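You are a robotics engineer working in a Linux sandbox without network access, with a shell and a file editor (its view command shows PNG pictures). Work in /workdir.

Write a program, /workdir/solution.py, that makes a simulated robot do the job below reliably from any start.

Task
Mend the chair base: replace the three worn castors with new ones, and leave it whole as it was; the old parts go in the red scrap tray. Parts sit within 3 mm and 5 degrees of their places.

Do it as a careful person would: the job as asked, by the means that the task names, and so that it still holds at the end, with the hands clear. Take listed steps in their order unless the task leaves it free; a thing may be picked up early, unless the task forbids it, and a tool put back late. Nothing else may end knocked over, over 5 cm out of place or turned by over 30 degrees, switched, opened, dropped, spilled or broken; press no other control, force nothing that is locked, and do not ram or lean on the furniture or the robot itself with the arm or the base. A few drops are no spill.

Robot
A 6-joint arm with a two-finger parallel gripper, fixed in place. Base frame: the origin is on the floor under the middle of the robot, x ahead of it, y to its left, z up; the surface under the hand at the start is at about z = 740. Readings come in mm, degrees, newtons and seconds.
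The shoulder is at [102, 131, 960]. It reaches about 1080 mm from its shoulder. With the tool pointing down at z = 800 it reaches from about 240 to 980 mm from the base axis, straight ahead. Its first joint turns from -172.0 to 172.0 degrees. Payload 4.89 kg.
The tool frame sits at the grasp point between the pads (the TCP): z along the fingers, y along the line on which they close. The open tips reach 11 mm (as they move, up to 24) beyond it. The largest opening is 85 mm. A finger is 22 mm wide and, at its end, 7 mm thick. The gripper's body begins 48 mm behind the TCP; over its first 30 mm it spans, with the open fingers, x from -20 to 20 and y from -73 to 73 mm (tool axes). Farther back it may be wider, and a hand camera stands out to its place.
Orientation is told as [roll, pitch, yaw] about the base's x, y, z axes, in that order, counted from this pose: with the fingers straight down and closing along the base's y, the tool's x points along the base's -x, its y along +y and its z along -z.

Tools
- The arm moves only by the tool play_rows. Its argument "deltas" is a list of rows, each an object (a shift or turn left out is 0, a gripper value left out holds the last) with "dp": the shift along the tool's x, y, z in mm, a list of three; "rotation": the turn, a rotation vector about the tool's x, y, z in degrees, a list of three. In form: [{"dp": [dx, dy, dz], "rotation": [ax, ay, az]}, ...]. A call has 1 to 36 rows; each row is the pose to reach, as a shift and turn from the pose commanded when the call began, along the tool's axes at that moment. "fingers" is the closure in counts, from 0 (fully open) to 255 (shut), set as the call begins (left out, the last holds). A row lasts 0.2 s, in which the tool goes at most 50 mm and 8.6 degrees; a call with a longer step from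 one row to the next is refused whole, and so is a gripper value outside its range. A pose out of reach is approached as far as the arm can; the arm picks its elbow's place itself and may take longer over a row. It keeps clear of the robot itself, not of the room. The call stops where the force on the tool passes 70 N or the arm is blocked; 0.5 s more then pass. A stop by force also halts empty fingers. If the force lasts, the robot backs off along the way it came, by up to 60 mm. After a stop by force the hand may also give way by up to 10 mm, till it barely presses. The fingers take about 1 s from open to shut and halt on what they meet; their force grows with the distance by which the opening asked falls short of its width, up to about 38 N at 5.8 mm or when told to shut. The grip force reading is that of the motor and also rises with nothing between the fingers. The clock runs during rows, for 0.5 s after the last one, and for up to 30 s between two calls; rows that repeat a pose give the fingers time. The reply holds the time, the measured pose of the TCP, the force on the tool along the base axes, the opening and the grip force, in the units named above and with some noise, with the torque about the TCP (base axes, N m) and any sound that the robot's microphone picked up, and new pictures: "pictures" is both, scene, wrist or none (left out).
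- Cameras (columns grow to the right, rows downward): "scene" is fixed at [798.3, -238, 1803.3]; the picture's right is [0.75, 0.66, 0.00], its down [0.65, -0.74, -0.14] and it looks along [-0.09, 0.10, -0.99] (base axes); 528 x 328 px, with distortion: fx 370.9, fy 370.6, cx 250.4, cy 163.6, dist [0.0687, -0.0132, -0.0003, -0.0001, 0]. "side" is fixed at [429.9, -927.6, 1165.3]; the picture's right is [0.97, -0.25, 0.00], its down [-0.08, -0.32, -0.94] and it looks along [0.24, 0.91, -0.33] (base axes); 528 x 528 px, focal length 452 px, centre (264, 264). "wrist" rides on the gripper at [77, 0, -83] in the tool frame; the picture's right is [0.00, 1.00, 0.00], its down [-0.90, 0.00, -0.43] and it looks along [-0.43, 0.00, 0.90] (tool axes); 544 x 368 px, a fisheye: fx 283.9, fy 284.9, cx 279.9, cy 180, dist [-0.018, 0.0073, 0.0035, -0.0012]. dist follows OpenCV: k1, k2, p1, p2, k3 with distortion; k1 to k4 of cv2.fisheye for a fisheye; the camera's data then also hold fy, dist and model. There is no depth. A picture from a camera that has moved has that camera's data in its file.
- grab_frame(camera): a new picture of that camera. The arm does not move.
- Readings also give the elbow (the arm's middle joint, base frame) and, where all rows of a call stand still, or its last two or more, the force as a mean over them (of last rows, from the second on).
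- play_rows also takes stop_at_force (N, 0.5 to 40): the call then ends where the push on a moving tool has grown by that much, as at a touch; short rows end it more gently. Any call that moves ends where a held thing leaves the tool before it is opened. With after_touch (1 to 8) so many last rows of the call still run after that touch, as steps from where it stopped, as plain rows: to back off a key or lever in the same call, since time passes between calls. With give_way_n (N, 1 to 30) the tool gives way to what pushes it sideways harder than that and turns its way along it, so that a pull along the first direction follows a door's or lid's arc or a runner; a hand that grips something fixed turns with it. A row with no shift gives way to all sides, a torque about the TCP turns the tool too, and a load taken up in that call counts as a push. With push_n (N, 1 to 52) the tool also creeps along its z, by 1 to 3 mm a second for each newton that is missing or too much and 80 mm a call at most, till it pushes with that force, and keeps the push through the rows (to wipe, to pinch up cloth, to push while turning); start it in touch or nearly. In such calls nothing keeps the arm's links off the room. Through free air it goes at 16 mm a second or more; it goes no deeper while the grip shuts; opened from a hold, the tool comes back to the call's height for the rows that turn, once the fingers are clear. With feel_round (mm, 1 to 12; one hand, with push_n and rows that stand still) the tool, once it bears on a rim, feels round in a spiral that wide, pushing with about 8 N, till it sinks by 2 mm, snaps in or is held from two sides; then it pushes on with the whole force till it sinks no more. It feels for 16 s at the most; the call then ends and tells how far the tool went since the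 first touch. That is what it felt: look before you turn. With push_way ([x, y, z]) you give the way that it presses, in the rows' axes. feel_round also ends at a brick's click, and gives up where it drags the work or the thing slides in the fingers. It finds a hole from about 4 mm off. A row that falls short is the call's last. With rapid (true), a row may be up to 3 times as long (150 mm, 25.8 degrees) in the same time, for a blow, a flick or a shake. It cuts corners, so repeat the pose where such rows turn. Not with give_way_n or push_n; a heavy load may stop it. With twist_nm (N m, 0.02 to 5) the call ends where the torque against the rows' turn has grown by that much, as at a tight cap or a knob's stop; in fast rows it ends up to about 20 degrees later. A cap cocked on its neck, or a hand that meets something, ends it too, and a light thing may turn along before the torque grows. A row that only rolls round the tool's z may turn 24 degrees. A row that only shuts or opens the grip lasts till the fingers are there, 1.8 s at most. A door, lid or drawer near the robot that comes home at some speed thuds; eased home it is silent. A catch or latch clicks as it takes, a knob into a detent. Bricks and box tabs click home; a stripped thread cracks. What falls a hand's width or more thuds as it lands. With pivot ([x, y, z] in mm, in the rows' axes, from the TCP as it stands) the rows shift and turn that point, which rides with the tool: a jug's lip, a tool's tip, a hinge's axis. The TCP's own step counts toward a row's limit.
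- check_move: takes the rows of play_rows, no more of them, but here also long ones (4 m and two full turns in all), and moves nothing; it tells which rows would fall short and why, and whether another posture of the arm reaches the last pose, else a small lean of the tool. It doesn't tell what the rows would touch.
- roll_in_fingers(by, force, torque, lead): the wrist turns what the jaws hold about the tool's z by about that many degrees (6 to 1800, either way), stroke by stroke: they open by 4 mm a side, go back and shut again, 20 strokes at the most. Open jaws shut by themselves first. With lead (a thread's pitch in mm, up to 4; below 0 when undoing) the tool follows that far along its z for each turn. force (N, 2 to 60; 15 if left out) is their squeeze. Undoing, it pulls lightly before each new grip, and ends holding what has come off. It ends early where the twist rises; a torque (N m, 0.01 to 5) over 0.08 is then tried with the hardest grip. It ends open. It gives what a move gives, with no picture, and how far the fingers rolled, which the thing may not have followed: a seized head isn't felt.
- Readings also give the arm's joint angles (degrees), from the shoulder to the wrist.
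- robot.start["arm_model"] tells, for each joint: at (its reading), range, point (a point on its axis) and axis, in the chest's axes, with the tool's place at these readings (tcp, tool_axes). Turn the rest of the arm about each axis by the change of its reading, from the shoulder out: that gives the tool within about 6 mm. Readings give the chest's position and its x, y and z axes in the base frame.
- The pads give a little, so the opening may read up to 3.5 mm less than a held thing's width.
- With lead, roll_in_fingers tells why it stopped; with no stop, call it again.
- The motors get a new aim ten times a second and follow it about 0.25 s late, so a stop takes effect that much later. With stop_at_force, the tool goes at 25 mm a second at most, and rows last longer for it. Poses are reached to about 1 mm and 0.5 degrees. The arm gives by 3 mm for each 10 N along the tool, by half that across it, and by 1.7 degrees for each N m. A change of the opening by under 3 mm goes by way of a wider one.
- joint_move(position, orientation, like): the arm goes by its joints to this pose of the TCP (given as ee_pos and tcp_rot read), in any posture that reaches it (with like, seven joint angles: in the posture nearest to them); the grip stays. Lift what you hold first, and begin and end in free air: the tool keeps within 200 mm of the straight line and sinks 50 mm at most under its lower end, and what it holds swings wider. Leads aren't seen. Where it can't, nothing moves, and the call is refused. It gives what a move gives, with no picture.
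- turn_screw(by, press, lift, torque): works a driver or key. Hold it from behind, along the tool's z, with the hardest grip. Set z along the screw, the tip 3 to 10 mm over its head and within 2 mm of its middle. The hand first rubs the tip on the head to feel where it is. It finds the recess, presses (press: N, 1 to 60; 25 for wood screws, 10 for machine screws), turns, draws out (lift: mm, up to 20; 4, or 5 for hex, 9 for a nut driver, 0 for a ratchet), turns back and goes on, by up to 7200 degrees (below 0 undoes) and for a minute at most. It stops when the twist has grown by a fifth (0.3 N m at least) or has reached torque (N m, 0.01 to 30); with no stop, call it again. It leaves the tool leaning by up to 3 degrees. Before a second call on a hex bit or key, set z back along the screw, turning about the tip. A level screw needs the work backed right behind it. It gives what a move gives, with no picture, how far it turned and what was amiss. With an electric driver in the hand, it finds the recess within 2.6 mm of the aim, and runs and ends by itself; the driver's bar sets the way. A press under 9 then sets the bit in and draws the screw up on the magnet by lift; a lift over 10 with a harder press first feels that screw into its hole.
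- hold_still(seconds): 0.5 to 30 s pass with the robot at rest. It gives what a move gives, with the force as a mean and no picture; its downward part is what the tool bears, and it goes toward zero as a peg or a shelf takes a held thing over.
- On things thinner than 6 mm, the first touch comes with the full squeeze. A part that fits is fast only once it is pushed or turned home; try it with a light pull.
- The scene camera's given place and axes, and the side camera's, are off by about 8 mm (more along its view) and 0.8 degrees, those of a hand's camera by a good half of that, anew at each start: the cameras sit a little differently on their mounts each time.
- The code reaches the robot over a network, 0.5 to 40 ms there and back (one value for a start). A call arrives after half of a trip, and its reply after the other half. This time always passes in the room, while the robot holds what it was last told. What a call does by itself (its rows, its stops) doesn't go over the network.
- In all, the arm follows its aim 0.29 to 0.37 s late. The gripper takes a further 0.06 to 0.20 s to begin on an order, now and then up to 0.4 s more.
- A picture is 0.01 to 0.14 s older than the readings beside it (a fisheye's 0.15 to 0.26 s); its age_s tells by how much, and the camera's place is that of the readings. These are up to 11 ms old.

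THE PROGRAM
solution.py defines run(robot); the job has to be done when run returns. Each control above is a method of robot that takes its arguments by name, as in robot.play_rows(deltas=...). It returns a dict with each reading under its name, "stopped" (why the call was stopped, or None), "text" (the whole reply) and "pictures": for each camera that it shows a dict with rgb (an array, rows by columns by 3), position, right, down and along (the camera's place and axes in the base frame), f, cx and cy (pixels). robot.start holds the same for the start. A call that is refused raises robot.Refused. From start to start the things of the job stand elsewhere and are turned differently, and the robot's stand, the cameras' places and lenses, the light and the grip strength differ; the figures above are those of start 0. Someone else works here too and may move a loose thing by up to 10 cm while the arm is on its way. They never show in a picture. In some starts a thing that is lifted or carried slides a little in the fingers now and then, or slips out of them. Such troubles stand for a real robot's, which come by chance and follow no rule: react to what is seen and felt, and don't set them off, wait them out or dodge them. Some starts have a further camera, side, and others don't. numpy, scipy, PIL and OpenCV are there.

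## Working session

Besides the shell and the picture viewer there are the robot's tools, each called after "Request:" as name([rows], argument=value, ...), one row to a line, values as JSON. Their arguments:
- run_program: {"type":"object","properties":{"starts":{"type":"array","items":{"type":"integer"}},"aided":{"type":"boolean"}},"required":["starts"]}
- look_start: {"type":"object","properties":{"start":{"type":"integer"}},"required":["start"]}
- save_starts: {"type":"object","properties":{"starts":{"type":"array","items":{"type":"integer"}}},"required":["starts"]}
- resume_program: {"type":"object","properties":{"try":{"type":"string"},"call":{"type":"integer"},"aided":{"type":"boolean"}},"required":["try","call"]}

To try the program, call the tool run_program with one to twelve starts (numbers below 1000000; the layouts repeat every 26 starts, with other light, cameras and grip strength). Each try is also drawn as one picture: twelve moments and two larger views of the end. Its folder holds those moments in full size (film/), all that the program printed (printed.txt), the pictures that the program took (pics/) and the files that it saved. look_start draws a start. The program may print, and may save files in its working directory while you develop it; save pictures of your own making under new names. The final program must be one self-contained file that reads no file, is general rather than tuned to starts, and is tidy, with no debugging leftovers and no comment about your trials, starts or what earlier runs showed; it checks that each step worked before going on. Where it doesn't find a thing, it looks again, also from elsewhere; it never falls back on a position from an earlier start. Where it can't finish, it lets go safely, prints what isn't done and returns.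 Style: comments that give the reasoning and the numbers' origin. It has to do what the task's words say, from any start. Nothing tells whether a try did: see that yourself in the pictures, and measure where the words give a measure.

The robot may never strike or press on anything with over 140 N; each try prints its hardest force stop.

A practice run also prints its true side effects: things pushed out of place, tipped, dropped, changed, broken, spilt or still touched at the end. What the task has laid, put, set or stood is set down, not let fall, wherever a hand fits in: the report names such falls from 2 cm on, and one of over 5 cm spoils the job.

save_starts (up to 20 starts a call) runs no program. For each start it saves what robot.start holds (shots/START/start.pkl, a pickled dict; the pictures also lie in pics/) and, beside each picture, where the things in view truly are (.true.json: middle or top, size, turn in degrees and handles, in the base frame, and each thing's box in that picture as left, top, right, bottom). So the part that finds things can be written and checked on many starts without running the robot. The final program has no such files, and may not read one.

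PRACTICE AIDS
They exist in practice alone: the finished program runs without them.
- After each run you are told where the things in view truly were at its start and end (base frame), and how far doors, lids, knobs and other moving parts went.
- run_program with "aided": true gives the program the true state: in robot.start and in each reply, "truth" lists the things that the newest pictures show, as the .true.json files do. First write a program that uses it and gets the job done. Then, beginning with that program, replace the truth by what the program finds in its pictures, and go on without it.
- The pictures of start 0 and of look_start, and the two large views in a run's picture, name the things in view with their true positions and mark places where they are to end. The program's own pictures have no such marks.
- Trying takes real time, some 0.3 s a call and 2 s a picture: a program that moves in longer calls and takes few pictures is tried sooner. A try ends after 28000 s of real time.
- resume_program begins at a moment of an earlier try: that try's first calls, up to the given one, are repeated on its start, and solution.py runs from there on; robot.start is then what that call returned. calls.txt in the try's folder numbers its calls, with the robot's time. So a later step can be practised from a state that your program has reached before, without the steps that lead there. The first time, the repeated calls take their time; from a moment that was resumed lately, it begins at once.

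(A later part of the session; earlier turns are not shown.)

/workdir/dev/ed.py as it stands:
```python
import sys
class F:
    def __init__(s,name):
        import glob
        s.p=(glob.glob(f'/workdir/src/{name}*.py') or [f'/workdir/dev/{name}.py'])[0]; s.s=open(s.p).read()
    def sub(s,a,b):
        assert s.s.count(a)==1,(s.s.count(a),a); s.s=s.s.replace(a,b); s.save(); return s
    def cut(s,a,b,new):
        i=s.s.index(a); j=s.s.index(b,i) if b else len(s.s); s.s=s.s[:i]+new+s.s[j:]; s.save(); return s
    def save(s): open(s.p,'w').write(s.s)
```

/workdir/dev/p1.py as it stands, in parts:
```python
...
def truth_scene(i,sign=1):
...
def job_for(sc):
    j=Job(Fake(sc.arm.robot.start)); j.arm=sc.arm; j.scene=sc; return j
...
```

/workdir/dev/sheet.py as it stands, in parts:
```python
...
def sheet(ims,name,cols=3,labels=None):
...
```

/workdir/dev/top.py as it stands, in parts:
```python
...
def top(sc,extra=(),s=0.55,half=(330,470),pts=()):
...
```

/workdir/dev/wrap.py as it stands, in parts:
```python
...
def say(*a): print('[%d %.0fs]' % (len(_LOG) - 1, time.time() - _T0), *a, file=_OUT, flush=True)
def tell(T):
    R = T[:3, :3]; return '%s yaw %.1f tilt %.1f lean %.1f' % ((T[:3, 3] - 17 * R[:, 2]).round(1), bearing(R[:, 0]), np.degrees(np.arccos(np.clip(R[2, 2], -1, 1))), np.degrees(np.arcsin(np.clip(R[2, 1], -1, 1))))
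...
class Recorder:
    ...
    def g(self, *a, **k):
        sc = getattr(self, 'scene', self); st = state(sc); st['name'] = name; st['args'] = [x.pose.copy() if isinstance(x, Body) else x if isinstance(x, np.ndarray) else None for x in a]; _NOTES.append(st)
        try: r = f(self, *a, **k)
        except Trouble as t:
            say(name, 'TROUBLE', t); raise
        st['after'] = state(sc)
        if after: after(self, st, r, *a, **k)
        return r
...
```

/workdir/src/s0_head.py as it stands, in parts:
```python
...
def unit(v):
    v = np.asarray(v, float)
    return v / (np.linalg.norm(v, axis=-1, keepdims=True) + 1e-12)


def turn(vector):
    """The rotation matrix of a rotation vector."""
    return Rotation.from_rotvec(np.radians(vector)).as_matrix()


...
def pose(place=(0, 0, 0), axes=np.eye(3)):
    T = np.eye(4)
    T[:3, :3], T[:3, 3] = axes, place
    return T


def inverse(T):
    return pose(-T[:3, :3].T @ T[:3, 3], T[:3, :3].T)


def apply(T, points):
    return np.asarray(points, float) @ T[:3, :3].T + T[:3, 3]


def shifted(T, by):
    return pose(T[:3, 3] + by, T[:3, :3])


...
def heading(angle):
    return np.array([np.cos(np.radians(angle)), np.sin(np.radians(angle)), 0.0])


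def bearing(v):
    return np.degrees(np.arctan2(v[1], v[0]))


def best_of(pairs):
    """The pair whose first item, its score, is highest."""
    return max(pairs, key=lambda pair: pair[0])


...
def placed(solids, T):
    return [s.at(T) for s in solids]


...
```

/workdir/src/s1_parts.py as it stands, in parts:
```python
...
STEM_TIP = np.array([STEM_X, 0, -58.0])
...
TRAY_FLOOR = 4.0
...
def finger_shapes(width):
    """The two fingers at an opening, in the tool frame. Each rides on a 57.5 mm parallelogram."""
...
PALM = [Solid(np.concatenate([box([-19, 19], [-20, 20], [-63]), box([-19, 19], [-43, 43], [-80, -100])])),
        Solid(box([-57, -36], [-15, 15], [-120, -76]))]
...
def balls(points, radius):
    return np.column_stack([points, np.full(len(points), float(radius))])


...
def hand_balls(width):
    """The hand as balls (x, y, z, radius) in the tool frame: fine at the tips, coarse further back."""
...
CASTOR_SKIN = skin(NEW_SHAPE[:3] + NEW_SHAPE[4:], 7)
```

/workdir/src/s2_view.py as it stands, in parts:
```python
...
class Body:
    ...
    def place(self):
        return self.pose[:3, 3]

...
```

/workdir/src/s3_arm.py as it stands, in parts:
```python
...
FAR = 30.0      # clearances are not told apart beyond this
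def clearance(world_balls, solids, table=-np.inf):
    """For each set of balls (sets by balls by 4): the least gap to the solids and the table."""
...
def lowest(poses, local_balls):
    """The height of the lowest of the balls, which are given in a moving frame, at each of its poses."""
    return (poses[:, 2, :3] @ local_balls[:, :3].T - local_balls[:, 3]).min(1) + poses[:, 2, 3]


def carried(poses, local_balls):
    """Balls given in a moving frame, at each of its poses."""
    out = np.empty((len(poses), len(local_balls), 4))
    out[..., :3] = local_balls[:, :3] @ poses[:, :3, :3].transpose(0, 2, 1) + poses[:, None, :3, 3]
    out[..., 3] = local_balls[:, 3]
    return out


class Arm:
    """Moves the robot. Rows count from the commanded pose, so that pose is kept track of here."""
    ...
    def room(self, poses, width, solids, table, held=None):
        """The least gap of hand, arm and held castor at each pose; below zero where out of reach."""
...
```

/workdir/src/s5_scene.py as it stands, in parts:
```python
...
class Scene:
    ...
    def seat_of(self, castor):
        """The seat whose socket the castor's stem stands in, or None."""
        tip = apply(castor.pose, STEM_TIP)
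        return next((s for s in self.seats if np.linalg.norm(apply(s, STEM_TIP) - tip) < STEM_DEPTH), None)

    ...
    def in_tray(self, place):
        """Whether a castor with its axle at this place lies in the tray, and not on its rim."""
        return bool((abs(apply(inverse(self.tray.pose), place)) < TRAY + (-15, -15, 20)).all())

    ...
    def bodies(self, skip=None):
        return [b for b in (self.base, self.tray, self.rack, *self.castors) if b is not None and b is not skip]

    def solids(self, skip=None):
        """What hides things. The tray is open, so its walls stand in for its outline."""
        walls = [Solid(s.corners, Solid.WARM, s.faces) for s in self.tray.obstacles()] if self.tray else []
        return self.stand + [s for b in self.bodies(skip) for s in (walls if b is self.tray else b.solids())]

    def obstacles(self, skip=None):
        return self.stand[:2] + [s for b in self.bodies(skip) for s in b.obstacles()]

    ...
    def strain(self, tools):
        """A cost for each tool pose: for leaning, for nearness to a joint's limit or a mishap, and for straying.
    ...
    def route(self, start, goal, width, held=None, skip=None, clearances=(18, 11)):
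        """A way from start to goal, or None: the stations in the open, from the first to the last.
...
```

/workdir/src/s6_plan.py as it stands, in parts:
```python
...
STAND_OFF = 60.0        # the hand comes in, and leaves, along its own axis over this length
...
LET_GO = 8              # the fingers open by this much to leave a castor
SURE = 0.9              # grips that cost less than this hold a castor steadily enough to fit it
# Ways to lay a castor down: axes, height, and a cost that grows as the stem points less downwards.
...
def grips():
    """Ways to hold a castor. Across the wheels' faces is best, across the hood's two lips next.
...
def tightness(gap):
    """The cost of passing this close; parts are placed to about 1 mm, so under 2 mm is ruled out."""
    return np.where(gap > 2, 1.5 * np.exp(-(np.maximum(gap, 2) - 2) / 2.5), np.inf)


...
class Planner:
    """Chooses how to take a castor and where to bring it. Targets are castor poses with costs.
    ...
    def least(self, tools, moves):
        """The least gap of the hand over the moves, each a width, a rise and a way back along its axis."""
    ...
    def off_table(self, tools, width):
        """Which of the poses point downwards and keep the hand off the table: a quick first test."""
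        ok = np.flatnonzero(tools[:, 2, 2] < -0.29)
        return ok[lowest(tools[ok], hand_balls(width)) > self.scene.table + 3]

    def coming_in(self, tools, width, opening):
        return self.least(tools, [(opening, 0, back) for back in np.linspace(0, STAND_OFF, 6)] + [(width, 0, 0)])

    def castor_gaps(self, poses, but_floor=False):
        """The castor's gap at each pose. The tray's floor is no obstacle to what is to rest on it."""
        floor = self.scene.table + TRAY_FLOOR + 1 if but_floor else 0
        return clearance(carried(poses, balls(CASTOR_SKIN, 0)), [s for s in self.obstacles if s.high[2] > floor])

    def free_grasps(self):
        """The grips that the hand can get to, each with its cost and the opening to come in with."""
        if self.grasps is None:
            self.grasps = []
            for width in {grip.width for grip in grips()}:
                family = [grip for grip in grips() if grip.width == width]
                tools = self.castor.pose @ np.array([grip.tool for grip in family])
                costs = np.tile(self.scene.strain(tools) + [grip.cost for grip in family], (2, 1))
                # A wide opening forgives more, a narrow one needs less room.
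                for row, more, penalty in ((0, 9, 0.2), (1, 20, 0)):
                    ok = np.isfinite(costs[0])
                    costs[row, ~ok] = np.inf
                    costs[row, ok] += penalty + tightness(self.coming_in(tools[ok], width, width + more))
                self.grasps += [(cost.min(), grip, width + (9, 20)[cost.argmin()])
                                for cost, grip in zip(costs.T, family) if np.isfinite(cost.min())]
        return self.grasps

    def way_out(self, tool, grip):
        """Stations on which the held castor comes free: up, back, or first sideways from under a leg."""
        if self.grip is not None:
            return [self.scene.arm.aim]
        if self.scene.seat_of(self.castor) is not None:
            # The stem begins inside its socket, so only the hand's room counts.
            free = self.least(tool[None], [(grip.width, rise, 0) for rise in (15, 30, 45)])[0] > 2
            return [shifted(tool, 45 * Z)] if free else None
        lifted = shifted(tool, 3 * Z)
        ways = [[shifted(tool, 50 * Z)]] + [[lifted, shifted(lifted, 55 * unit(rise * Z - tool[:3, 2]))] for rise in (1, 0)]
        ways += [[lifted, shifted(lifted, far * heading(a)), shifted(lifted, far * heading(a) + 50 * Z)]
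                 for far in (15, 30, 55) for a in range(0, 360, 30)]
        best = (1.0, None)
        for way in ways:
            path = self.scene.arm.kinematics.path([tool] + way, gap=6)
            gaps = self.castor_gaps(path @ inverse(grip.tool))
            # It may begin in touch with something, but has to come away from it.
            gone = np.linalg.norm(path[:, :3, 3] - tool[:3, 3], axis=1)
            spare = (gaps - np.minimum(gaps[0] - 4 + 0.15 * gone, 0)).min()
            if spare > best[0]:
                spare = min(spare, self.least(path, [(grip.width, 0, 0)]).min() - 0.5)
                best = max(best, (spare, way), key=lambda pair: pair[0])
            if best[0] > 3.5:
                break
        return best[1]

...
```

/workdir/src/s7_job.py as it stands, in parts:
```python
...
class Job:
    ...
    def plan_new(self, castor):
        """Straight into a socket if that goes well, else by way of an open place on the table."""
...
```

View /workdir/dev/a.png

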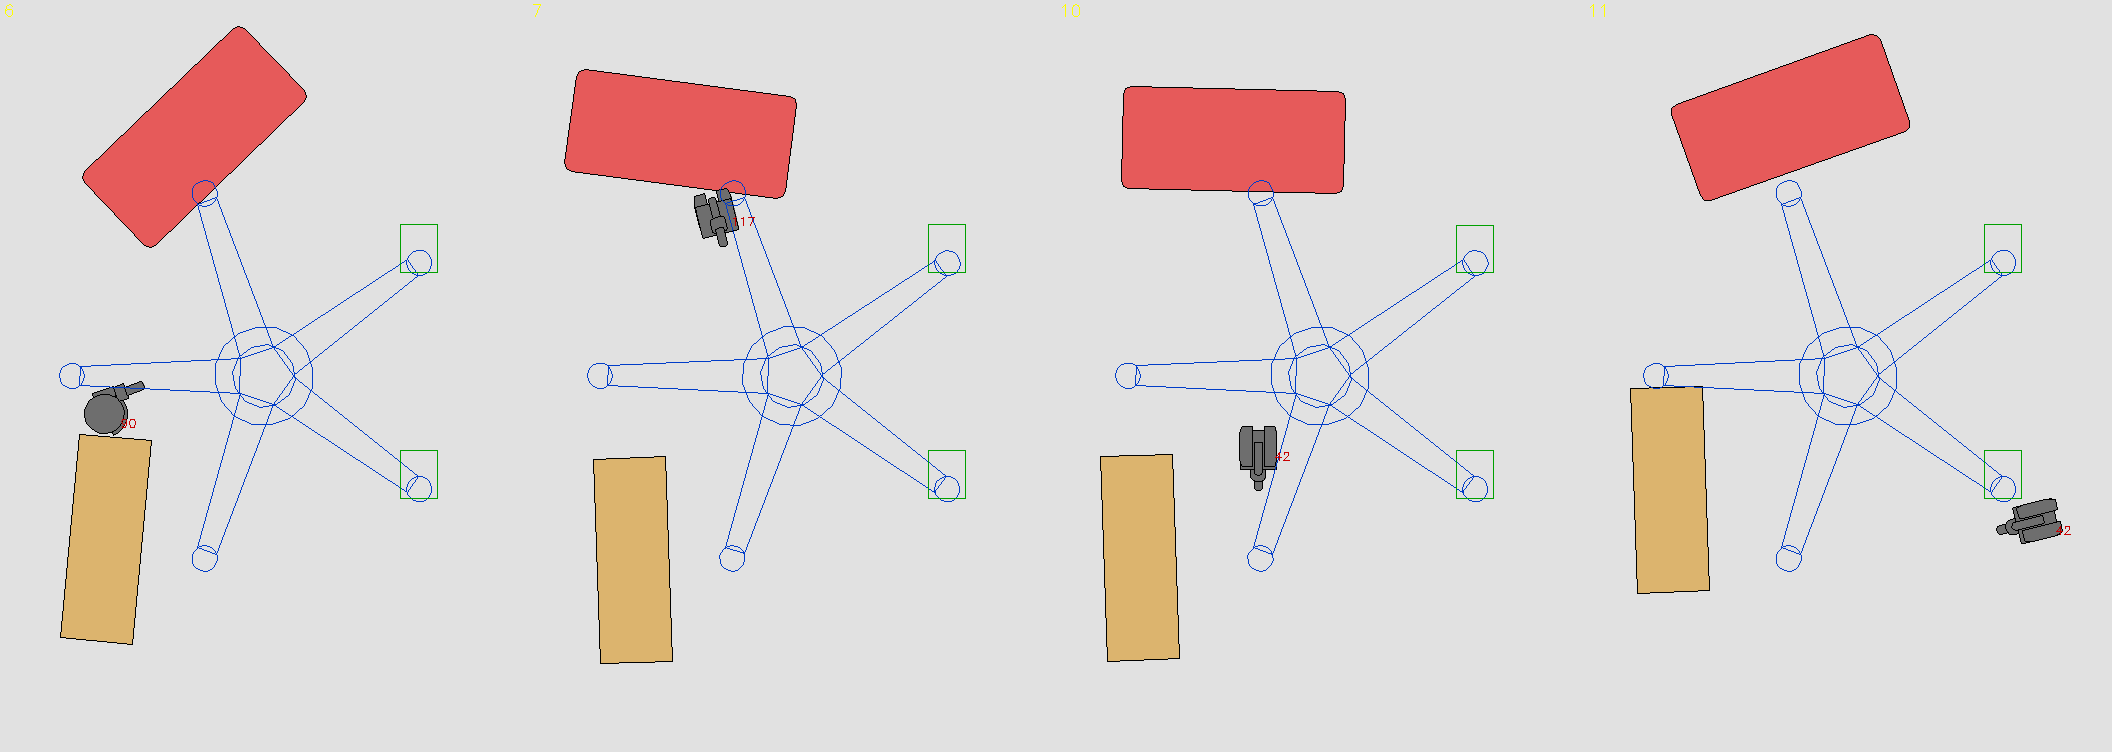

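```bash
cd /workdir/dev; export OMP_NUM_THREADS=1 OPENBLAS_NUM_THREADS=1; cp -r ../src ../src_bak2; python - <<'E'
from ed import F
f=F('s6')
f.s+='''
    def openness(self, poses):
        """How well the hand gets at a castor in each pose: free grips count most, then the room above it."""
        above = balls([height * Z for height in (45, 85, 125)], 35)
        total = 0.02 * np.exp(clearance(above + np.pad(poses[:, None, :3, 3], ((0, 0), (0, 0), (0, 1))), self.obstacles) / FAR)
        lifts = np.flatnonzero(np.min([self.castor_gaps(pose(rise * Z) @ poses) for rise in (20, 40)], axis=0) > 0)
        for grip in [g for g in grips() if g.cost < SURE and g.back in (6, 14) and g.angle % 20 == 0]:
            ok = lifts[self.off_table(poses[lifts] @ grip.tool, grip.width + 20)]
            if len(ok):
                tools = poses[ok] @ grip.tool
                gaps = self.least(tools, [(grip.width + 20, 0, 0), (grip.width + 20, 0, STAND_OFF)])
                total[ok] += np.exp(-self.scene.strain(tools) - tightness(gaps - 3))
        return total

    def stroke(self):
        """Where to set the shut fingertips, and where to take them, to shove the castor into the open.

        None if no stroke makes things better. The castor is taken to slide straight ahead.
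        """
        castor, table, steps = self.castor, self.scene.table, np.arange(0, 81, 8)
        tools = np.array([pose(axes=turn(lean * heading(way)) @ turn(roll * Z) @ Arm.DOWN) @ pose(-18 * Z)
                          for lean, step in ((0, 360), (15, 45), (30, 30), (45, 20), (60, 20))
                          for way in range(0, 360, step) for roll in range(0, 360, 30)])
        # The tips pass 10 mm above what the castor lies on.
        tools[:, :3, 3] += castor.place * (1, 1, 0)
        tools[:, 2, 3] += max(apply(castor.pose, CASTOR_SKIN)[:, 2].min(), table) + 10 - lowest(tools, hand_balls(0))
        tips = hand_balls(0)[hand_balls(0)[:, 2] > -30]
        moved = np.array([[shifted(castor.pose, far * heading(a)) for far in steps] for a in range(0, 360, 15)])
        gaps = self.castor_gaps(moved.reshape(-1, 4, 4), True).reshape(moved.shape[:2])
        slides = np.minimum.accumulate(gaps, axis=1) > min(gaps[0, 0], 0) - 2
        gains = np.full(slides.shape, -np.inf)
        gains[slides] = np.log(self.openness(moved[slides]) / self.openness(castor.pose[None]))
        found = []
        for gain, way in zip(gains, map(heading, range(0, 360, 15))):
            if gain.max() < 0.2:
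                continue
            starts = pose(-28 * way) @ tools
            starts = starts[np.isfinite(self.scene.strain(starts))]
            touching = np.arange(len(starts))
            while len(touching):
                starts[touching, :3, 3] -= 3 * way
                touching = touching[clearance(carried(starts[touching], tips), castor.obstacles()) < 4] if len(touching) else touching
            gaps = self.coming_in(starts, 0, 0) if len(starts) else np.zeros(0)
            starts, gaps = starts[gaps > 2], gaps[gaps > 2]
            for far, worth in zip(steps, gain):
                if len(starts) == 0 or np.isinf(worth):
                    break
                # The first 5 mm only close the gap to the castor.
                ends = pose((far + 5) * way) @ starts
                gaps = np.minimum(gaps, self.least(ends, [(0, 0, 0)]))
                merits = worth - tightness(gaps) - (self.scene.strain(starts) + self.scene.strain(ends)) / 2
                found += [(merits[k], starts[k], ends[k]) for k in np.argsort(-merits)[:5] if worth > 0.2 and gaps[k] > 2]
                starts, gaps = starts[gaps > 2], gaps[gaps > 2]
        for merit, start, end in sorted(found, key=lambda option: -option[0]):
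            line = np.array([start @ pose(-back * Z) for back in range(0, 61, 10)])
            if (np.isfinite(merit) and clearance(carried(line, hand_balls(0)), castor.obstacles()).min() > 2
                    and self.scene.route(self.scene.arm.aim, line[-1], 0)):
                self.merit = merit
                return start, end
        return None
'''
f.save()
E
cat > p4.py <<'E'
from top import *
cases=[(6,-1,(455,-82)),(7,1,(786,191)),(10,1,(678,-223)),(11,1,(895,-365))]
ims=[]
for i,sign,xy in cases:
    sc=truth_scene(i,sign); sc.castors=[c for c in sc.castors if not c.worn]; j=job_for(sc)
    c=min(sc.castors,key=lambda c:np.linalg.norm(c.place[:2]-xy))
    sc.castors=[k for k in sc.castors if k is c or sc.seat_of(k) is not None]
    for n in range(3):
        t0=time.time(); P=Planner(sc,c); s=P.stroke()
        if s is None: print(i,'none',time.time()-t0); break
        d=s[1][:3,3]-s[0][:3,3]; print(i,'merit %.1f'%P.merit,d,'lean %.0f'%lean(s[0]),'%.1fs'%(time.time()-t0))
        ims.append(top(sc,s=0.6,extra=placed(finger_shapes(0)+PALM,s[0])+placed(finger_shapes(0)[:1],s[1])))
        c.pose=shifted(c.pose,d-5*unit(d)); p=j.plan_new(c); print('   then',say(c,p))
        if p: break
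sheet(ims,'a.png',4,list(range(len(ims))))
E
python p4.py
```

```text
6 merit 0.3 [-85.   0.   0.] lean 15 3.1s
   then c4.1 w60/80 lean 0>0 out3 tilt>90
7 merit 5.5 [ 73.61 -42.5    0.  ] lean 30 11.9s
   then c2.4 w46/66 lean 17>29 out1 tilt>71
10 merit -0.0 [ 0. 37.  0.] lean 30 9.1s
   then none
10 none 4.423821449279785
11 merit 4.4 [ 43.13 -43.13   0.  ] lean 60 7.9s
   then c0.9 w46/66 lean 18>60 out1 tilt>0
```

View /workdir/dev/a.png

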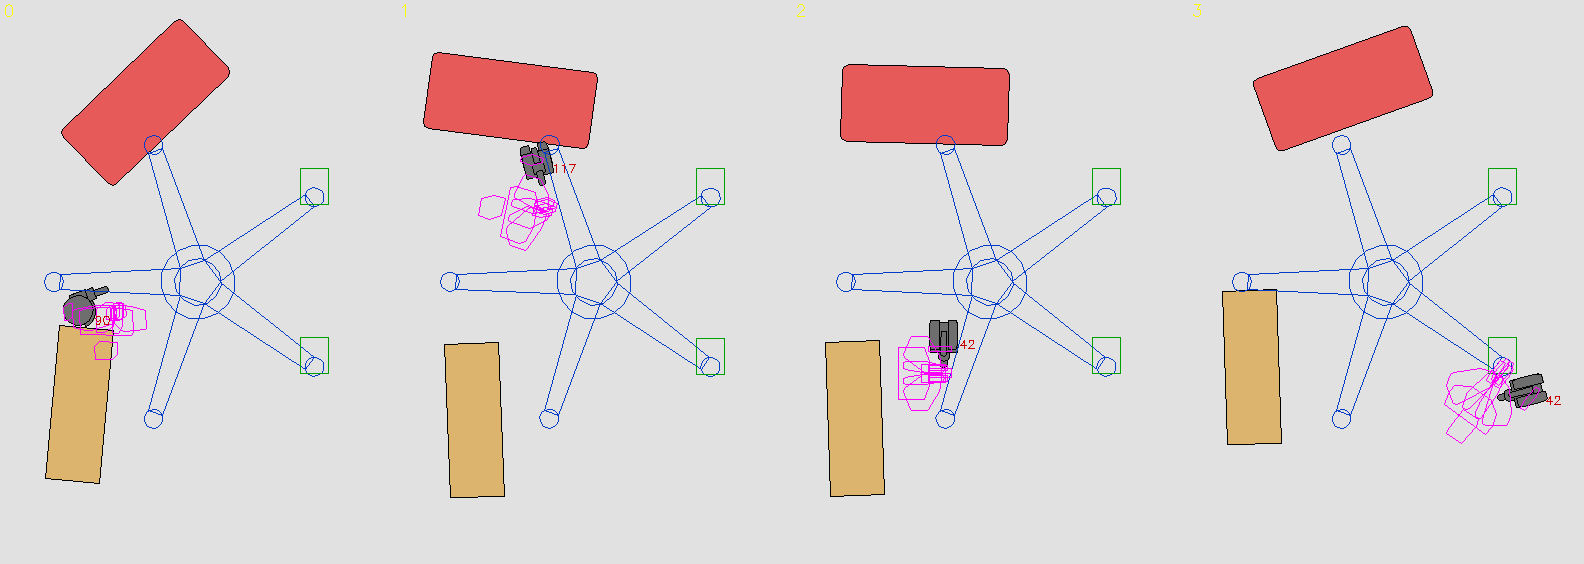

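```bash
cd /workdir/dev; export OMP_NUM_THREADS=1 OPENBLAS_NUM_THREADS=1; python - <<'E'
from ed import F
f=F('s6')
f.cut('    def stroke(self):',None,'''    def strokes(self, way, gains):
        """The best strokes along one way, each with its merit. gains is the worth of each 8 mm that the castor slides."""
        castor, tips = self.castor, hand_balls(0)[hand_balls(0)[:, 2] > -30]
        tools = np.array([pose(castor.place * (1, 1, 0) - 24 * way, turn(lean * heading(side)) @ turn(roll * Z) @ Arm.DOWN)
                          for lean, step in ((0, 360), (15, 45), (30, 30), (45, 20), (60, 20))
                          for side in range(0, 360, step) for roll in range(0, 360, 30)]) @ pose(-18 * Z)
        tools[:, 2, 3] += apply(castor.pose, CASTOR_SKIN)[:, 2].min() - lowest(tools, tips)
        tools = tools[np.isfinite(self.scene.strain(tools))]
        # A push low down and in line with the axle's middle turns the castor least.
        touches = [(rise * Z + aside * np.cross(Z, way), rise / 60 + abs(aside) / 30)
                   for rise in (10, 24) for aside in (0, 12, -12)]
        starts = np.concatenate([pose(offset) @ tools for offset, _ in touches])
        costs = np.repeat([cost for _, cost in touches], len(tools))
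        close = np.arange(len(starts))
        while len(close):
            starts[close, :3, 3] -= 3 * way
            costs[close] += 0.08
            close = close[clearance(carried(starts[close], tips), castor.obstacles()) < 4]
        gaps, found = self.coming_in(starts, 0, 0), []
        for count, gain in enumerate(gains):
            starts, costs, gaps = (values[gaps > 2] for values in (starts, costs, gaps))
            if len(starts) == 0 or np.isinf(gain):
                break
            ends = pose((8 * count + SHORT_OF) * way) @ starts
            gaps = np.minimum(gaps, self.least(ends, [(0, 0, 0)]))
            merits = gain - costs - tightness(gaps) - (self.scene.strain(starts) + self.scene.strain(ends)) / 2
            found += [(merits[k], starts[k], ends[k]) for k in np.argsort(-merits)[:8] if gain > 0.2 and merits[k] > -np.inf]
        return found

    def shove(self):
        """Where to set the shut fingertips and where to take them, so that the castor slides into the open.

        None if no stroke makes things better.
        """
        ways = [heading(angle) for angle in range(0, 360, 15)]
        moved = np.array([[shifted(self.castor.pose, 8 * count * way) for count in range(11)] for way in ways])
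        gaps = self.sliding_gaps(moved.reshape(-1, 4, 4)).reshape(moved.shape[:2])
        slides = np.minimum.accumulate(gaps, axis=1) > min(gaps[0, 0], 0) - 2
        gains = np.full(slides.shape, -np.inf)
        gains[slides] = np.log(self.openness(moved[slides]) / self.openness(self.castor.pose[None]))
        found = [(-np.inf, None, None)]
        for k in np.argsort(-gains.max(1)):
            if gains[k].max() > max(best_of(found)[0] + 0.5, 0.2):
                found += self.strokes(ways[k], gains[k])
        for self.merit, start, end in sorted(found[1:], key=lambda option: -option[0]):
            line = np.array([start @ pose(-back * Z) for back in np.linspace(0, STAND_OFF, 7)])
            if (clearance(carried(line, hand_balls(0)), self.castor.obstacles()).min() > 2
                    and self.scene.route(self.scene.arm.aim, line[-1], 0)):
                return start, end
        return None
''')
f.sub("SURE = 0.9 ","SHORT_OF = 5.0          # fingertips that are to shove a castor are set down this far from it\nSURE = 0.9 ")
f.sub('''    def free_grasps(self):''','''    def sliding_gaps(self, poses):
        """The same for a castor moved along the ground. The tray counts whole, or its thin walls would be missed."""
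        tray = [] if self.scene.in_tray(self.castor.place) else self.scene.tray.solids()
        return np.minimum(self.castor_gaps(poses, True), clearance(carried(poses, balls(CASTOR_SKIN, 0)), tray))

    def free_grasps(self):''')
f.sub("gaps = self.castor_gaps(path @ inverse(grip.tool))","gaps = self.sliding_gaps(path @ inverse(grip.tool))")
E
python p4.py
```

```text
Traceback (most recent call last):
  File "/workdir/dev/p4.py", line 9, in <module>
    t0=time.time(); P=Planner(sc,c); s=P.stroke()
                                       ^^^^^^^^
AttributeError: 'Planner' object has no attribute 'stroke'. Did you mean: 'strokes'?
```

View /workdir/dev/a.png

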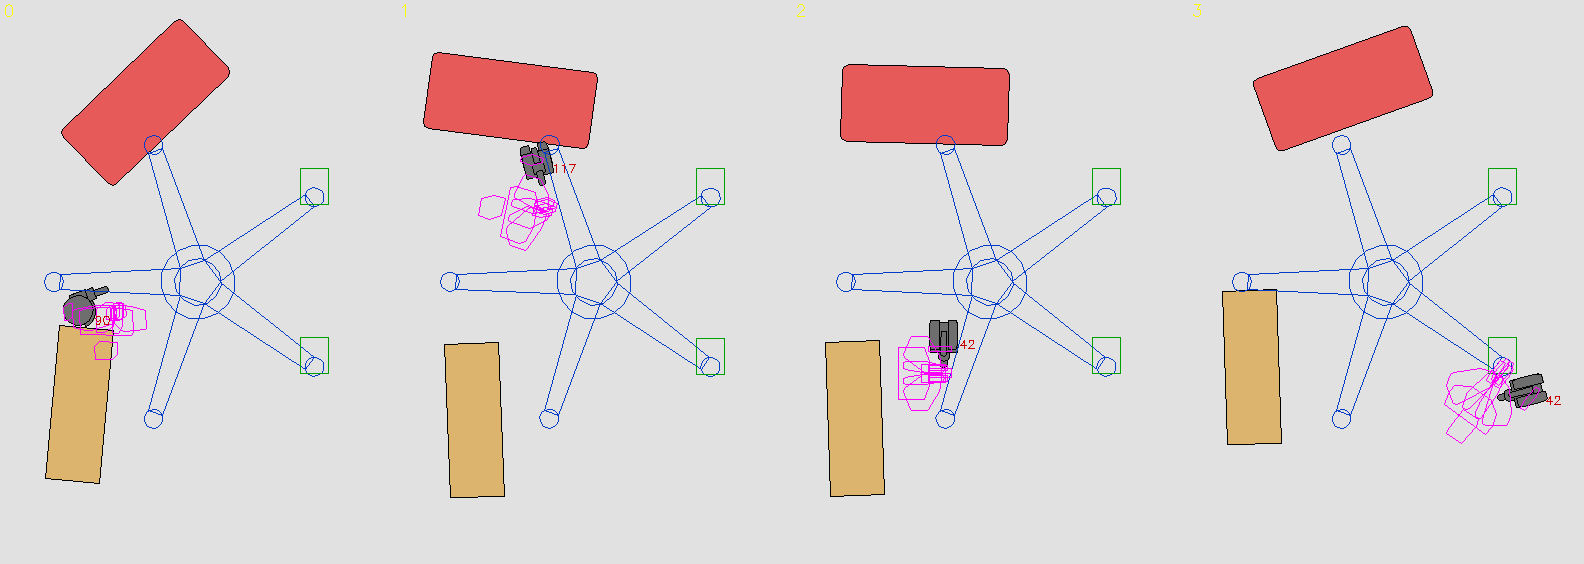

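```bash
cd /workdir/dev; export OMP_NUM_THREADS=1 OPENBLAS_NUM_THREADS=1; sed -i 's/P.stroke()/P.shove()/' p4.py; python p4.py
```

```text
6 merit -0.5 [-85.   0.   0.] lean 15 10.1s
   then c4.1 w60/80 lean 0>0 out3 tilt>90
7 none 32.0115270614624
10 merit -1.0 [-42.5  -73.61   0.  ] lean 30 74.8s
   then c2.7 w54/74 lean 19>19 out1 tilt>42
11 merit 3.3 [ 43.13 -43.13   0.  ] lean 60 35.7s
   then c0.9 w46/66 lean 18>60 out1 tilt>0
```

View /workdir/dev/a.png

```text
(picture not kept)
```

```bash
cd /workdir/dev; export OMP_NUM_THREADS=1 OPENBLAS_NUM_THREADS=1; cat > p5.py <<'E'
from top import *
sc=truth_scene(7,1); sc.castors=[c for c in sc.castors if not c.worn]; j=job_for(sc)
c=min(sc.castors,key=lambda c:np.linalg.norm(c.place[:2]-(786,191)))
sc.castors=[k for k in sc.castors if k is c or sc.seat_of(k) is not None]
print(sc.base.place,sc.arm.kinematics.base,sc.tray.place,bearing(sc.tray.pose[:3,0]),tell(c.pose),bearing(sc.seats[0][:3,0])+90)
P=Planner(sc,c)
ways = [heading(angle) for angle in range(0, 360, 15)]
moved = np.array([[shifted(c.pose, 8 * count * way) for count in range(11)] for way in ways])
gaps = P.sliding_gaps(moved.reshape(-1, 4, 4)).reshape(moved.shape[:2])
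slides = np.minimum.accumulate(gaps, axis=1) > min(gaps[0, 0], 0) - 2
gains = np.full(slides.shape, -np.inf)
gains[slides] = np.log(P.openness(moved[slides]) / P.openness(c.pose[None]))
np.set_printoptions(precision=1)
for k in range(24): print(15*k,gains[k])
E
python p5.py; ls ../shots/7/pics
```

```text
[572.47 268.93 740.  ] [ 59.8   0.1 959.9] [884.68 153.5  740.  ] 37.451692437512506 [773.  199.  773.7] yaw -31 tilt 117.0 lean 0 225.0
0 [  0. -inf -inf -inf -inf -inf -inf -inf -inf -inf -inf]
15 [  0. -inf -inf -inf -inf -inf -inf -inf -inf -inf -inf]
30 [ 0.   0.2 -inf -inf -inf -inf -inf -inf -inf -inf -inf]
45 [0.  0.2 0.4 0.4 0.5 0.5 0.5 0.6 3.4 5.  5.1]
60 [0.  0.3 0.5 0.6 0.7 0.8 0.9 1.  5.3 5.7 5.8]
75 [0.  0.3 0.5 0.8 1.  1.1 1.3 1.5 5.  5.9 5.9]
90 [0.  0.2 0.5 0.7 0.9 1.2 1.4 1.6 1.7 5.6 5.9]
105 [0.  0.2 0.4 0.6 0.8 0.9 1.1 1.3 1.5 1.7 1.7]
120 [0.  0.1 0.3 0.4 0.5 0.7 0.8 0.9 1.1 1.2 1.3]
135 [0.  0.1 0.1 0.2 0.3 0.4 0.4 0.5 0.6 0.6 0.7]
150 [0. 0. 0. 0. 0. 0. 0. 0. 0. 0. 0.]
165 [ 0.  -0.1 -0.1 -0.2 -0.3 -0.3 -0.4 -0.5 -inf -inf -inf]
180 [ 0.  -0.1 -0.3 -0.4 -0.5 -inf -inf -inf -inf -inf -inf]
195 [ 0.  -0.2 -0.4 -inf -inf -inf -inf -inf -inf -inf -inf]
210 [ 0.  -0.2 -0.4 -0.5 -inf -inf -inf -inf -inf -inf -inf]
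225 [ 0.  -0.3 -inf -inf -inf -inf -inf -inf -inf -inf -inf]
240 [  0. -inf -inf -inf -inf -inf -inf -inf -inf -inf -inf]
255 [  0. -inf -inf -inf -inf -inf -inf -inf -inf -inf -inf]
270 [  0. -inf -inf -inf -inf -inf -inf -inf -inf -inf -inf]
285 [  0. -inf -inf -inf -inf -inf -inf -inf -inf -inf -inf]
300 [  0. -inf -inf -inf -inf -inf -inf -inf -inf -inf -inf]
315 [  0. -inf -inf -inf -inf -inf -inf -inf -inf -inf -inf]
330 [  0. -inf -inf -inf -inf -inf -inf -inf -inf -inf -inf]
345 [  0. -inf -inf -inf -inf -inf -inf -inf -inf -inf -inf]
000_scene.json
000_scene.png
000_scene.true.json
000_side.json
000_side.png
000_side.true.json
000_wrist.json
000_wrist.png
000_wrist.true.json
```

```bash
cd /workdir/dev; export OMP_NUM_THREADS=1 OPENBLAS_NUM_THREADS=1; python - <<'E'
from ed import F
f=F('s6')
f.cut('    def strokes(self, way, gains):','    def shove(self):','''    def strokes(self, way, gains):
        """The best strokes along one way, each with its merit. gains is the worth of each 8 mm that the castor slides."""
        castor, pads = self.castor, hand_balls(0)[hand_balls(0)[:, 2] > 5]
        lean, side, roll, rise, aside = np.random.default_rng(0).uniform(
            (0, 0, 0, 7, -32), (1, 360, 360, 32, 32), (3000, 5)).T
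        starts = np.tile(pose(castor.place), (len(lean), 1, 1))
        starts[:, :3, :3] = Rotation.from_euler('zyz', np.column_stack([roll, 180 - 68 * lean ** 0.5, side]), True).as_matrix()
        starts[:, :3, 3] += np.outer(aside, np.cross(Z, way)) - 18 * starts[:, :3, 2]
        starts[:, 2, 3] += apply(castor.pose, CASTOR_SKIN)[:, 2].min() + rise - lowest(starts, pads)
        # A push low down and in line with the axle's middle turns the castor least.
        costs = self.scene.strain(starts) + rise / 60 + abs(aside) / 25
        ok = np.isfinite(costs) & (clearance(carried(starts, pads), castor.obstacles()) < -2)
        starts, costs = starts[ok], costs[ok]
        close = np.arange(len(starts))
        while len(close):
            starts[close, :3, 3] -= 3 * way
            costs[close] += 0.06
            close = close[clearance(carried(starts[close], pads), castor.obstacles()) < SHORT_OF - 1]
        gaps, found = self.coming_in(starts, 0, 0), []
        for count, gain in enumerate(gains):
            starts, costs, gaps = (values[gaps > 2] for values in (starts, costs, gaps))
            if len(starts) == 0 or np.isinf(gain):
                break
            ends = pose((8 * count + SHORT_OF) * way) @ starts
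            gaps = np.minimum(gaps, self.least(ends, [(0, 0, 0)]))
            merits = gain - costs - tightness(gaps)
            found += [(merits[k], starts[k], ends[k]) for k in np.argsort(-merits)[:8] if gain > 0.2 and gaps[k] > 2]
        return found

''')
f.sub("max(best_of(found)[0] + 0.5, 0.2)","max(best_of(found)[0] + 1.2, 0.2)")
E
python p4.py
```

```text
6 merit -0.9 [-85.   0.   0.] lean 21 4.9s
   then c4.1 w60/80 lean 0>0 out3 tilt>90
7 none 12.486486196517944
10 merit 1.7 [-59.76 -34.5    0.  ] lean 29 12.5s
   then c0.5 w46/55 lean 12>30 out1 tilt>0
11 merit 2.9 [ 43.13 -43.13   0.  ] lean 59 10.3s
   then c0.9 w46/66 lean 18>60 out1 tilt>0
```

View /workdir/dev/a.png

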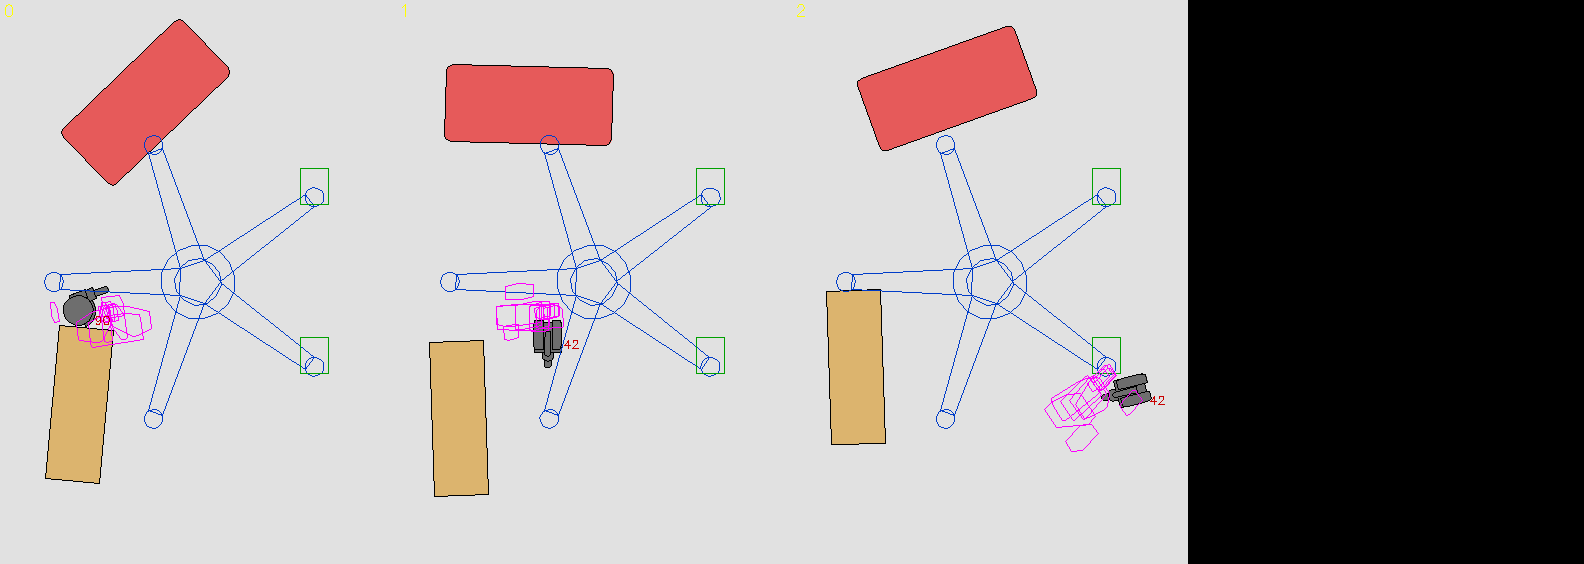

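```bash
cd /workdir/dev; export OMP_NUM_THREADS=1 OPENBLAS_NUM_THREADS=1; cat > p5.py <<'E'
from top import *
sc=truth_scene(7,1); sc.castors=[c for c in sc.castors if not c.worn]; j=job_for(sc)
c=castor=min(sc.castors,key=lambda c:np.linalg.norm(c.place[:2]-(786,191)))
sc.castors=[k for k in sc.castors if k is c or sc.seat_of(k) is not None]
print(apply(inverse(sc.base.pose),c.place), bearing(sc.base.pose[:3,0])%72, apply(c.pose,STEM_TIP))
P=self=Planner(sc,c)
pads=hand_balls(0)[hand_balls(0)[:, 2] > 5]
for a in (45,60,75,90,105):
        way=heading(a)
        lean_, side, roll, rise, aside = np.random.default_rng(0).uniform((0, 0, 0, 7, -45), (1, 360, 360, 45, 45), (20000, 5)).T
        starts = np.tile(pose(castor.place), (len(lean_), 1, 1))
        starts[:, :3, :3] = Rotation.from_euler('zyz', np.column_stack([roll, 180 - 72 * lean_ ** 0.5, side]), True).as_matrix()
        starts[:, :3, 3] += np.outer(aside, np.cross(Z, way)) - 18 * starts[:, :3, 2]
        starts[:, 2, 3] += apply(castor.pose, CASTOR_SKIN)[:, 2].min() + rise - lowest(starts, pads)
        costs = self.scene.strain(starts)
        ok = np.isfinite(costs) & (clearance(carried(starts, pads), castor.obstacles()) < -2)
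        starts, costs,rise,aside = starts[ok], costs[ok],rise[ok],aside[ok]
        close = np.arange(len(starts))
        while len(close):
            starts[close, :3, 3] -= 3 * way
            close = close[clearance(carried(starts[close], pads), castor.obstacles()) < SHORT_OF - 1]
        g=self.coming_in(starts,0,0); k=np.flatnonzero(g>2)
        far=np.zeros(len(k))
        for n in range(1,12):
            if len(k): far+=(self.least(pose(4*n*way)@starts[k],[(0,0,0)])>2)&(far==4*n-4) and 0 if False else 4*((self.least(pose(4*n*way)@starts[k],[(0,0,0)])>2)&(far==4*n-4))
        print(a,ok.sum(),len(k))
        for m in np.argsort(-far)[:4]: print('    far',far[m],'gap %.1f rise %.0f aside %.0f lean %.0f'%(g[k[m]],rise[k[m]],aside[k[m]],lean(starts[k[m]])),'to',bearing(starts[k[m]][:3,2]).round())
# grasps: best gaps
for width in {g.width for g in grips()}:
    fam=[g for g in grips() if g.width==width]; tools=c.pose@np.array([g.tool for g in fam]); ok=np.isfinite(sc.strain(tools))
    g=sc.arm.room(tools[ok],width+9,P.obstacles,740); print(width,np.sort(g)[-3:])
E
python p5.py
```

```text
[-198.55  109.59   26.21] 44.91307793079832 [748.31 213.84 808.58]
45 12256 8
    far 44.0 gap 6.0 rise 10 aside 41 lean 55 to -109.0
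    far 44.0 gap 6.1 rise 18 aside 40 lean 58 to -103.0
    far 44.0 gap 3.4 rise 24 aside 36 lean 60 to -97.0
    far 0.0 gap 2.2 rise 33 aside 3 lean 38 to 65.0
60 12113 17
    far 4.0 gap 2.7 rise 33 aside 24 lean 48 to 79.0
    far 4.0 gap 5.0 rise 12 aside -36 lean 39 to 113.0
    far 4.0 gap 4.5 rise 7 aside -34 lean 28 to 156.0
    far 4.0 gap 2.4 rise 34 aside 16 lean 52 to 84.0
75 12340 69
    far 8.0 gap 2.1 rise 12 aside -32 lean 29 to 145.0
    far 8.0 gap 5.4 rise 10 aside -33 lean 40 to 82.0
    far 8.0 gap 2.2 rise 23 aside -33 lean 45 to 93.0
    far 8.0 gap 7.1 rise 15 aside -30 lean 34 to 111.0
90 12833 77
    far 8.0 gap 8.9 rise 16 aside -16 lean 31 to 107.0
    far 8.0 gap 8.4 rise 11 aside -21 lean 32 to 121.0
    far 4.0 gap 5.7 rise 17 aside -18 lean 30 to 123.0
    far 4.0 gap 6.4 rise 22 aside -18 lean 30 to 107.0
105 13082 102
    far 8.0 gap 6.4 rise 15 aside -13 lean 34 to 127.0
    far 4.0 gap 2.6 rise 19 aside 3 lean 40 to 135.0
    far 4.0 gap 6.5 rise 20 aside -6 lean 31 to 144.0
    far 4.0 gap 6.0 rise 24 aside -13 lean 46 to 86.0
11 [-1.46 -1.24 -1.24]
46 [-5.87 -5.58 -4.13]
54 [-1.83 -0.75 -0.75]
58 [-11.44  -8.25  -8.25]
60 [-15.41 -12.85 -10.73]
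```

```bash
cd /workdir/dev; export OMP_NUM_THREADS=1 OPENBLAS_NUM_THREADS=1; python - <<'E'
from ed import F
f=F('s6')
f.cut('    def sliding_gaps(self, poses):','    def free_grasps(self):','''    def sliding_gaps(self, poses):
        """For a castor moved along the ground: the gaps to tray and rack, which would yield, and to all else.

        The tray counts whole, or its thin walls would be missed.
        """
        scene, points = self.scene, carried(poses, balls(CASTOR_SKIN, 0))
        boxes = [b for b in (scene.rack, not scene.in_tray(self.castor.place) and scene.tray) if b]
        rest = [s for b in scene.bodies(self.castor) if b not in boxes for s in b.obstacles()
                if s.high[2] > scene.table + TRAY_FLOOR + 1]
        return np.array([clearance(points, solids) for solids in ([b.solids()[0] for b in boxes], rest)])

''')
f.sub("gaps = self.sliding_gaps(path @ inverse(grip.tool))","gaps = self.sliding_gaps(path @ inverse(grip.tool)).min(0)")
f.sub('''        gaps = self.sliding_gaps(moved.reshape(-1, 4, 4)).reshape(moved.shape[:2])
        slides = np.minimum.accumulate(gaps, axis=1) > min(gaps[0, 0], 0) - 2
        gains = np.full(slides.shape, -np.inf)
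        gains[slides] = np.log(self.openness(moved[slides]) / self.openness(self.castor.pose[None]))
''','''        gaps = self.sliding_gaps(moved.reshape(-1, 4, 4)).reshape(2, *moved.shape[:2])
        soft, hard = np.minimum(gaps[:, :1, :1], 0) - np.minimum.accumulate(np.minimum(gaps, 0), axis=2)
        # Tray or rack may be pushed along by 15 mm, well within the 5 cm that the task allows.
        slides = (hard < 2) & (soft < 15)
        gains = np.full(slides.shape, -np.inf)
        gains[slides] = np.log(self.openness(moved[slides]) / self.openness(self.castor.pose[None]))
        gains -= np.maximum(soft, 0) / 30
''')
f.sub("max(best_of(found)[0] + 1.2, 0.2)","max(best_of(found)[0] + 1.2, -0.5)")
f.sub("if gain > 0.2 and gaps[k] > 2]","if count > 1 and gaps[k] > 2]")
f.sub('''        gaps, found = self.coming_in(starts, 0, 0), []
''','''        # The gap shrinks as fast as the tips advance where they meet the castor head-on; else they glance off.
        head_on = np.subtract(*(clearance(carried(pose(far * way) @ starts, pads), castor.obstacles())
                                for far in (0, 6))) / 6
        costs += 3 * (1 - head_on)
        gaps, found = np.where(head_on > 0.6, self.coming_in(starts, 0, 0), 0), []
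''')
E
python p4.py
```

```text
6 merit 1.3 [-74.38 -19.93   0.  ] lean 30 5.5s
   then c4.1 w60/80 lean 0>0 out1 tilt>90
7 merit -1.7 [-10.5  -18.19   0.  ] lean 20 54.0s
   then none
7 merit -2.0 [ 38.97 -22.5    0.  ] lean 44 53.3s
   then none
7 merit 3.0 [66.65 17.86  0.  ] lean 20 19.7s
   then c2.5 w46/66 lean 17>29 out2 tilt>71
10 merit 0.6 [-48.79  48.79   0.  ] lean 51 14.6s
   then c0.8 w46/66 lean 18>60 out2 tilt>0
11 merit 2.6 [ 43.13 -43.13   0.  ] lean 48 11.9s
   then c0.9 w46/66 lean 18>60 out1 tilt>0
```

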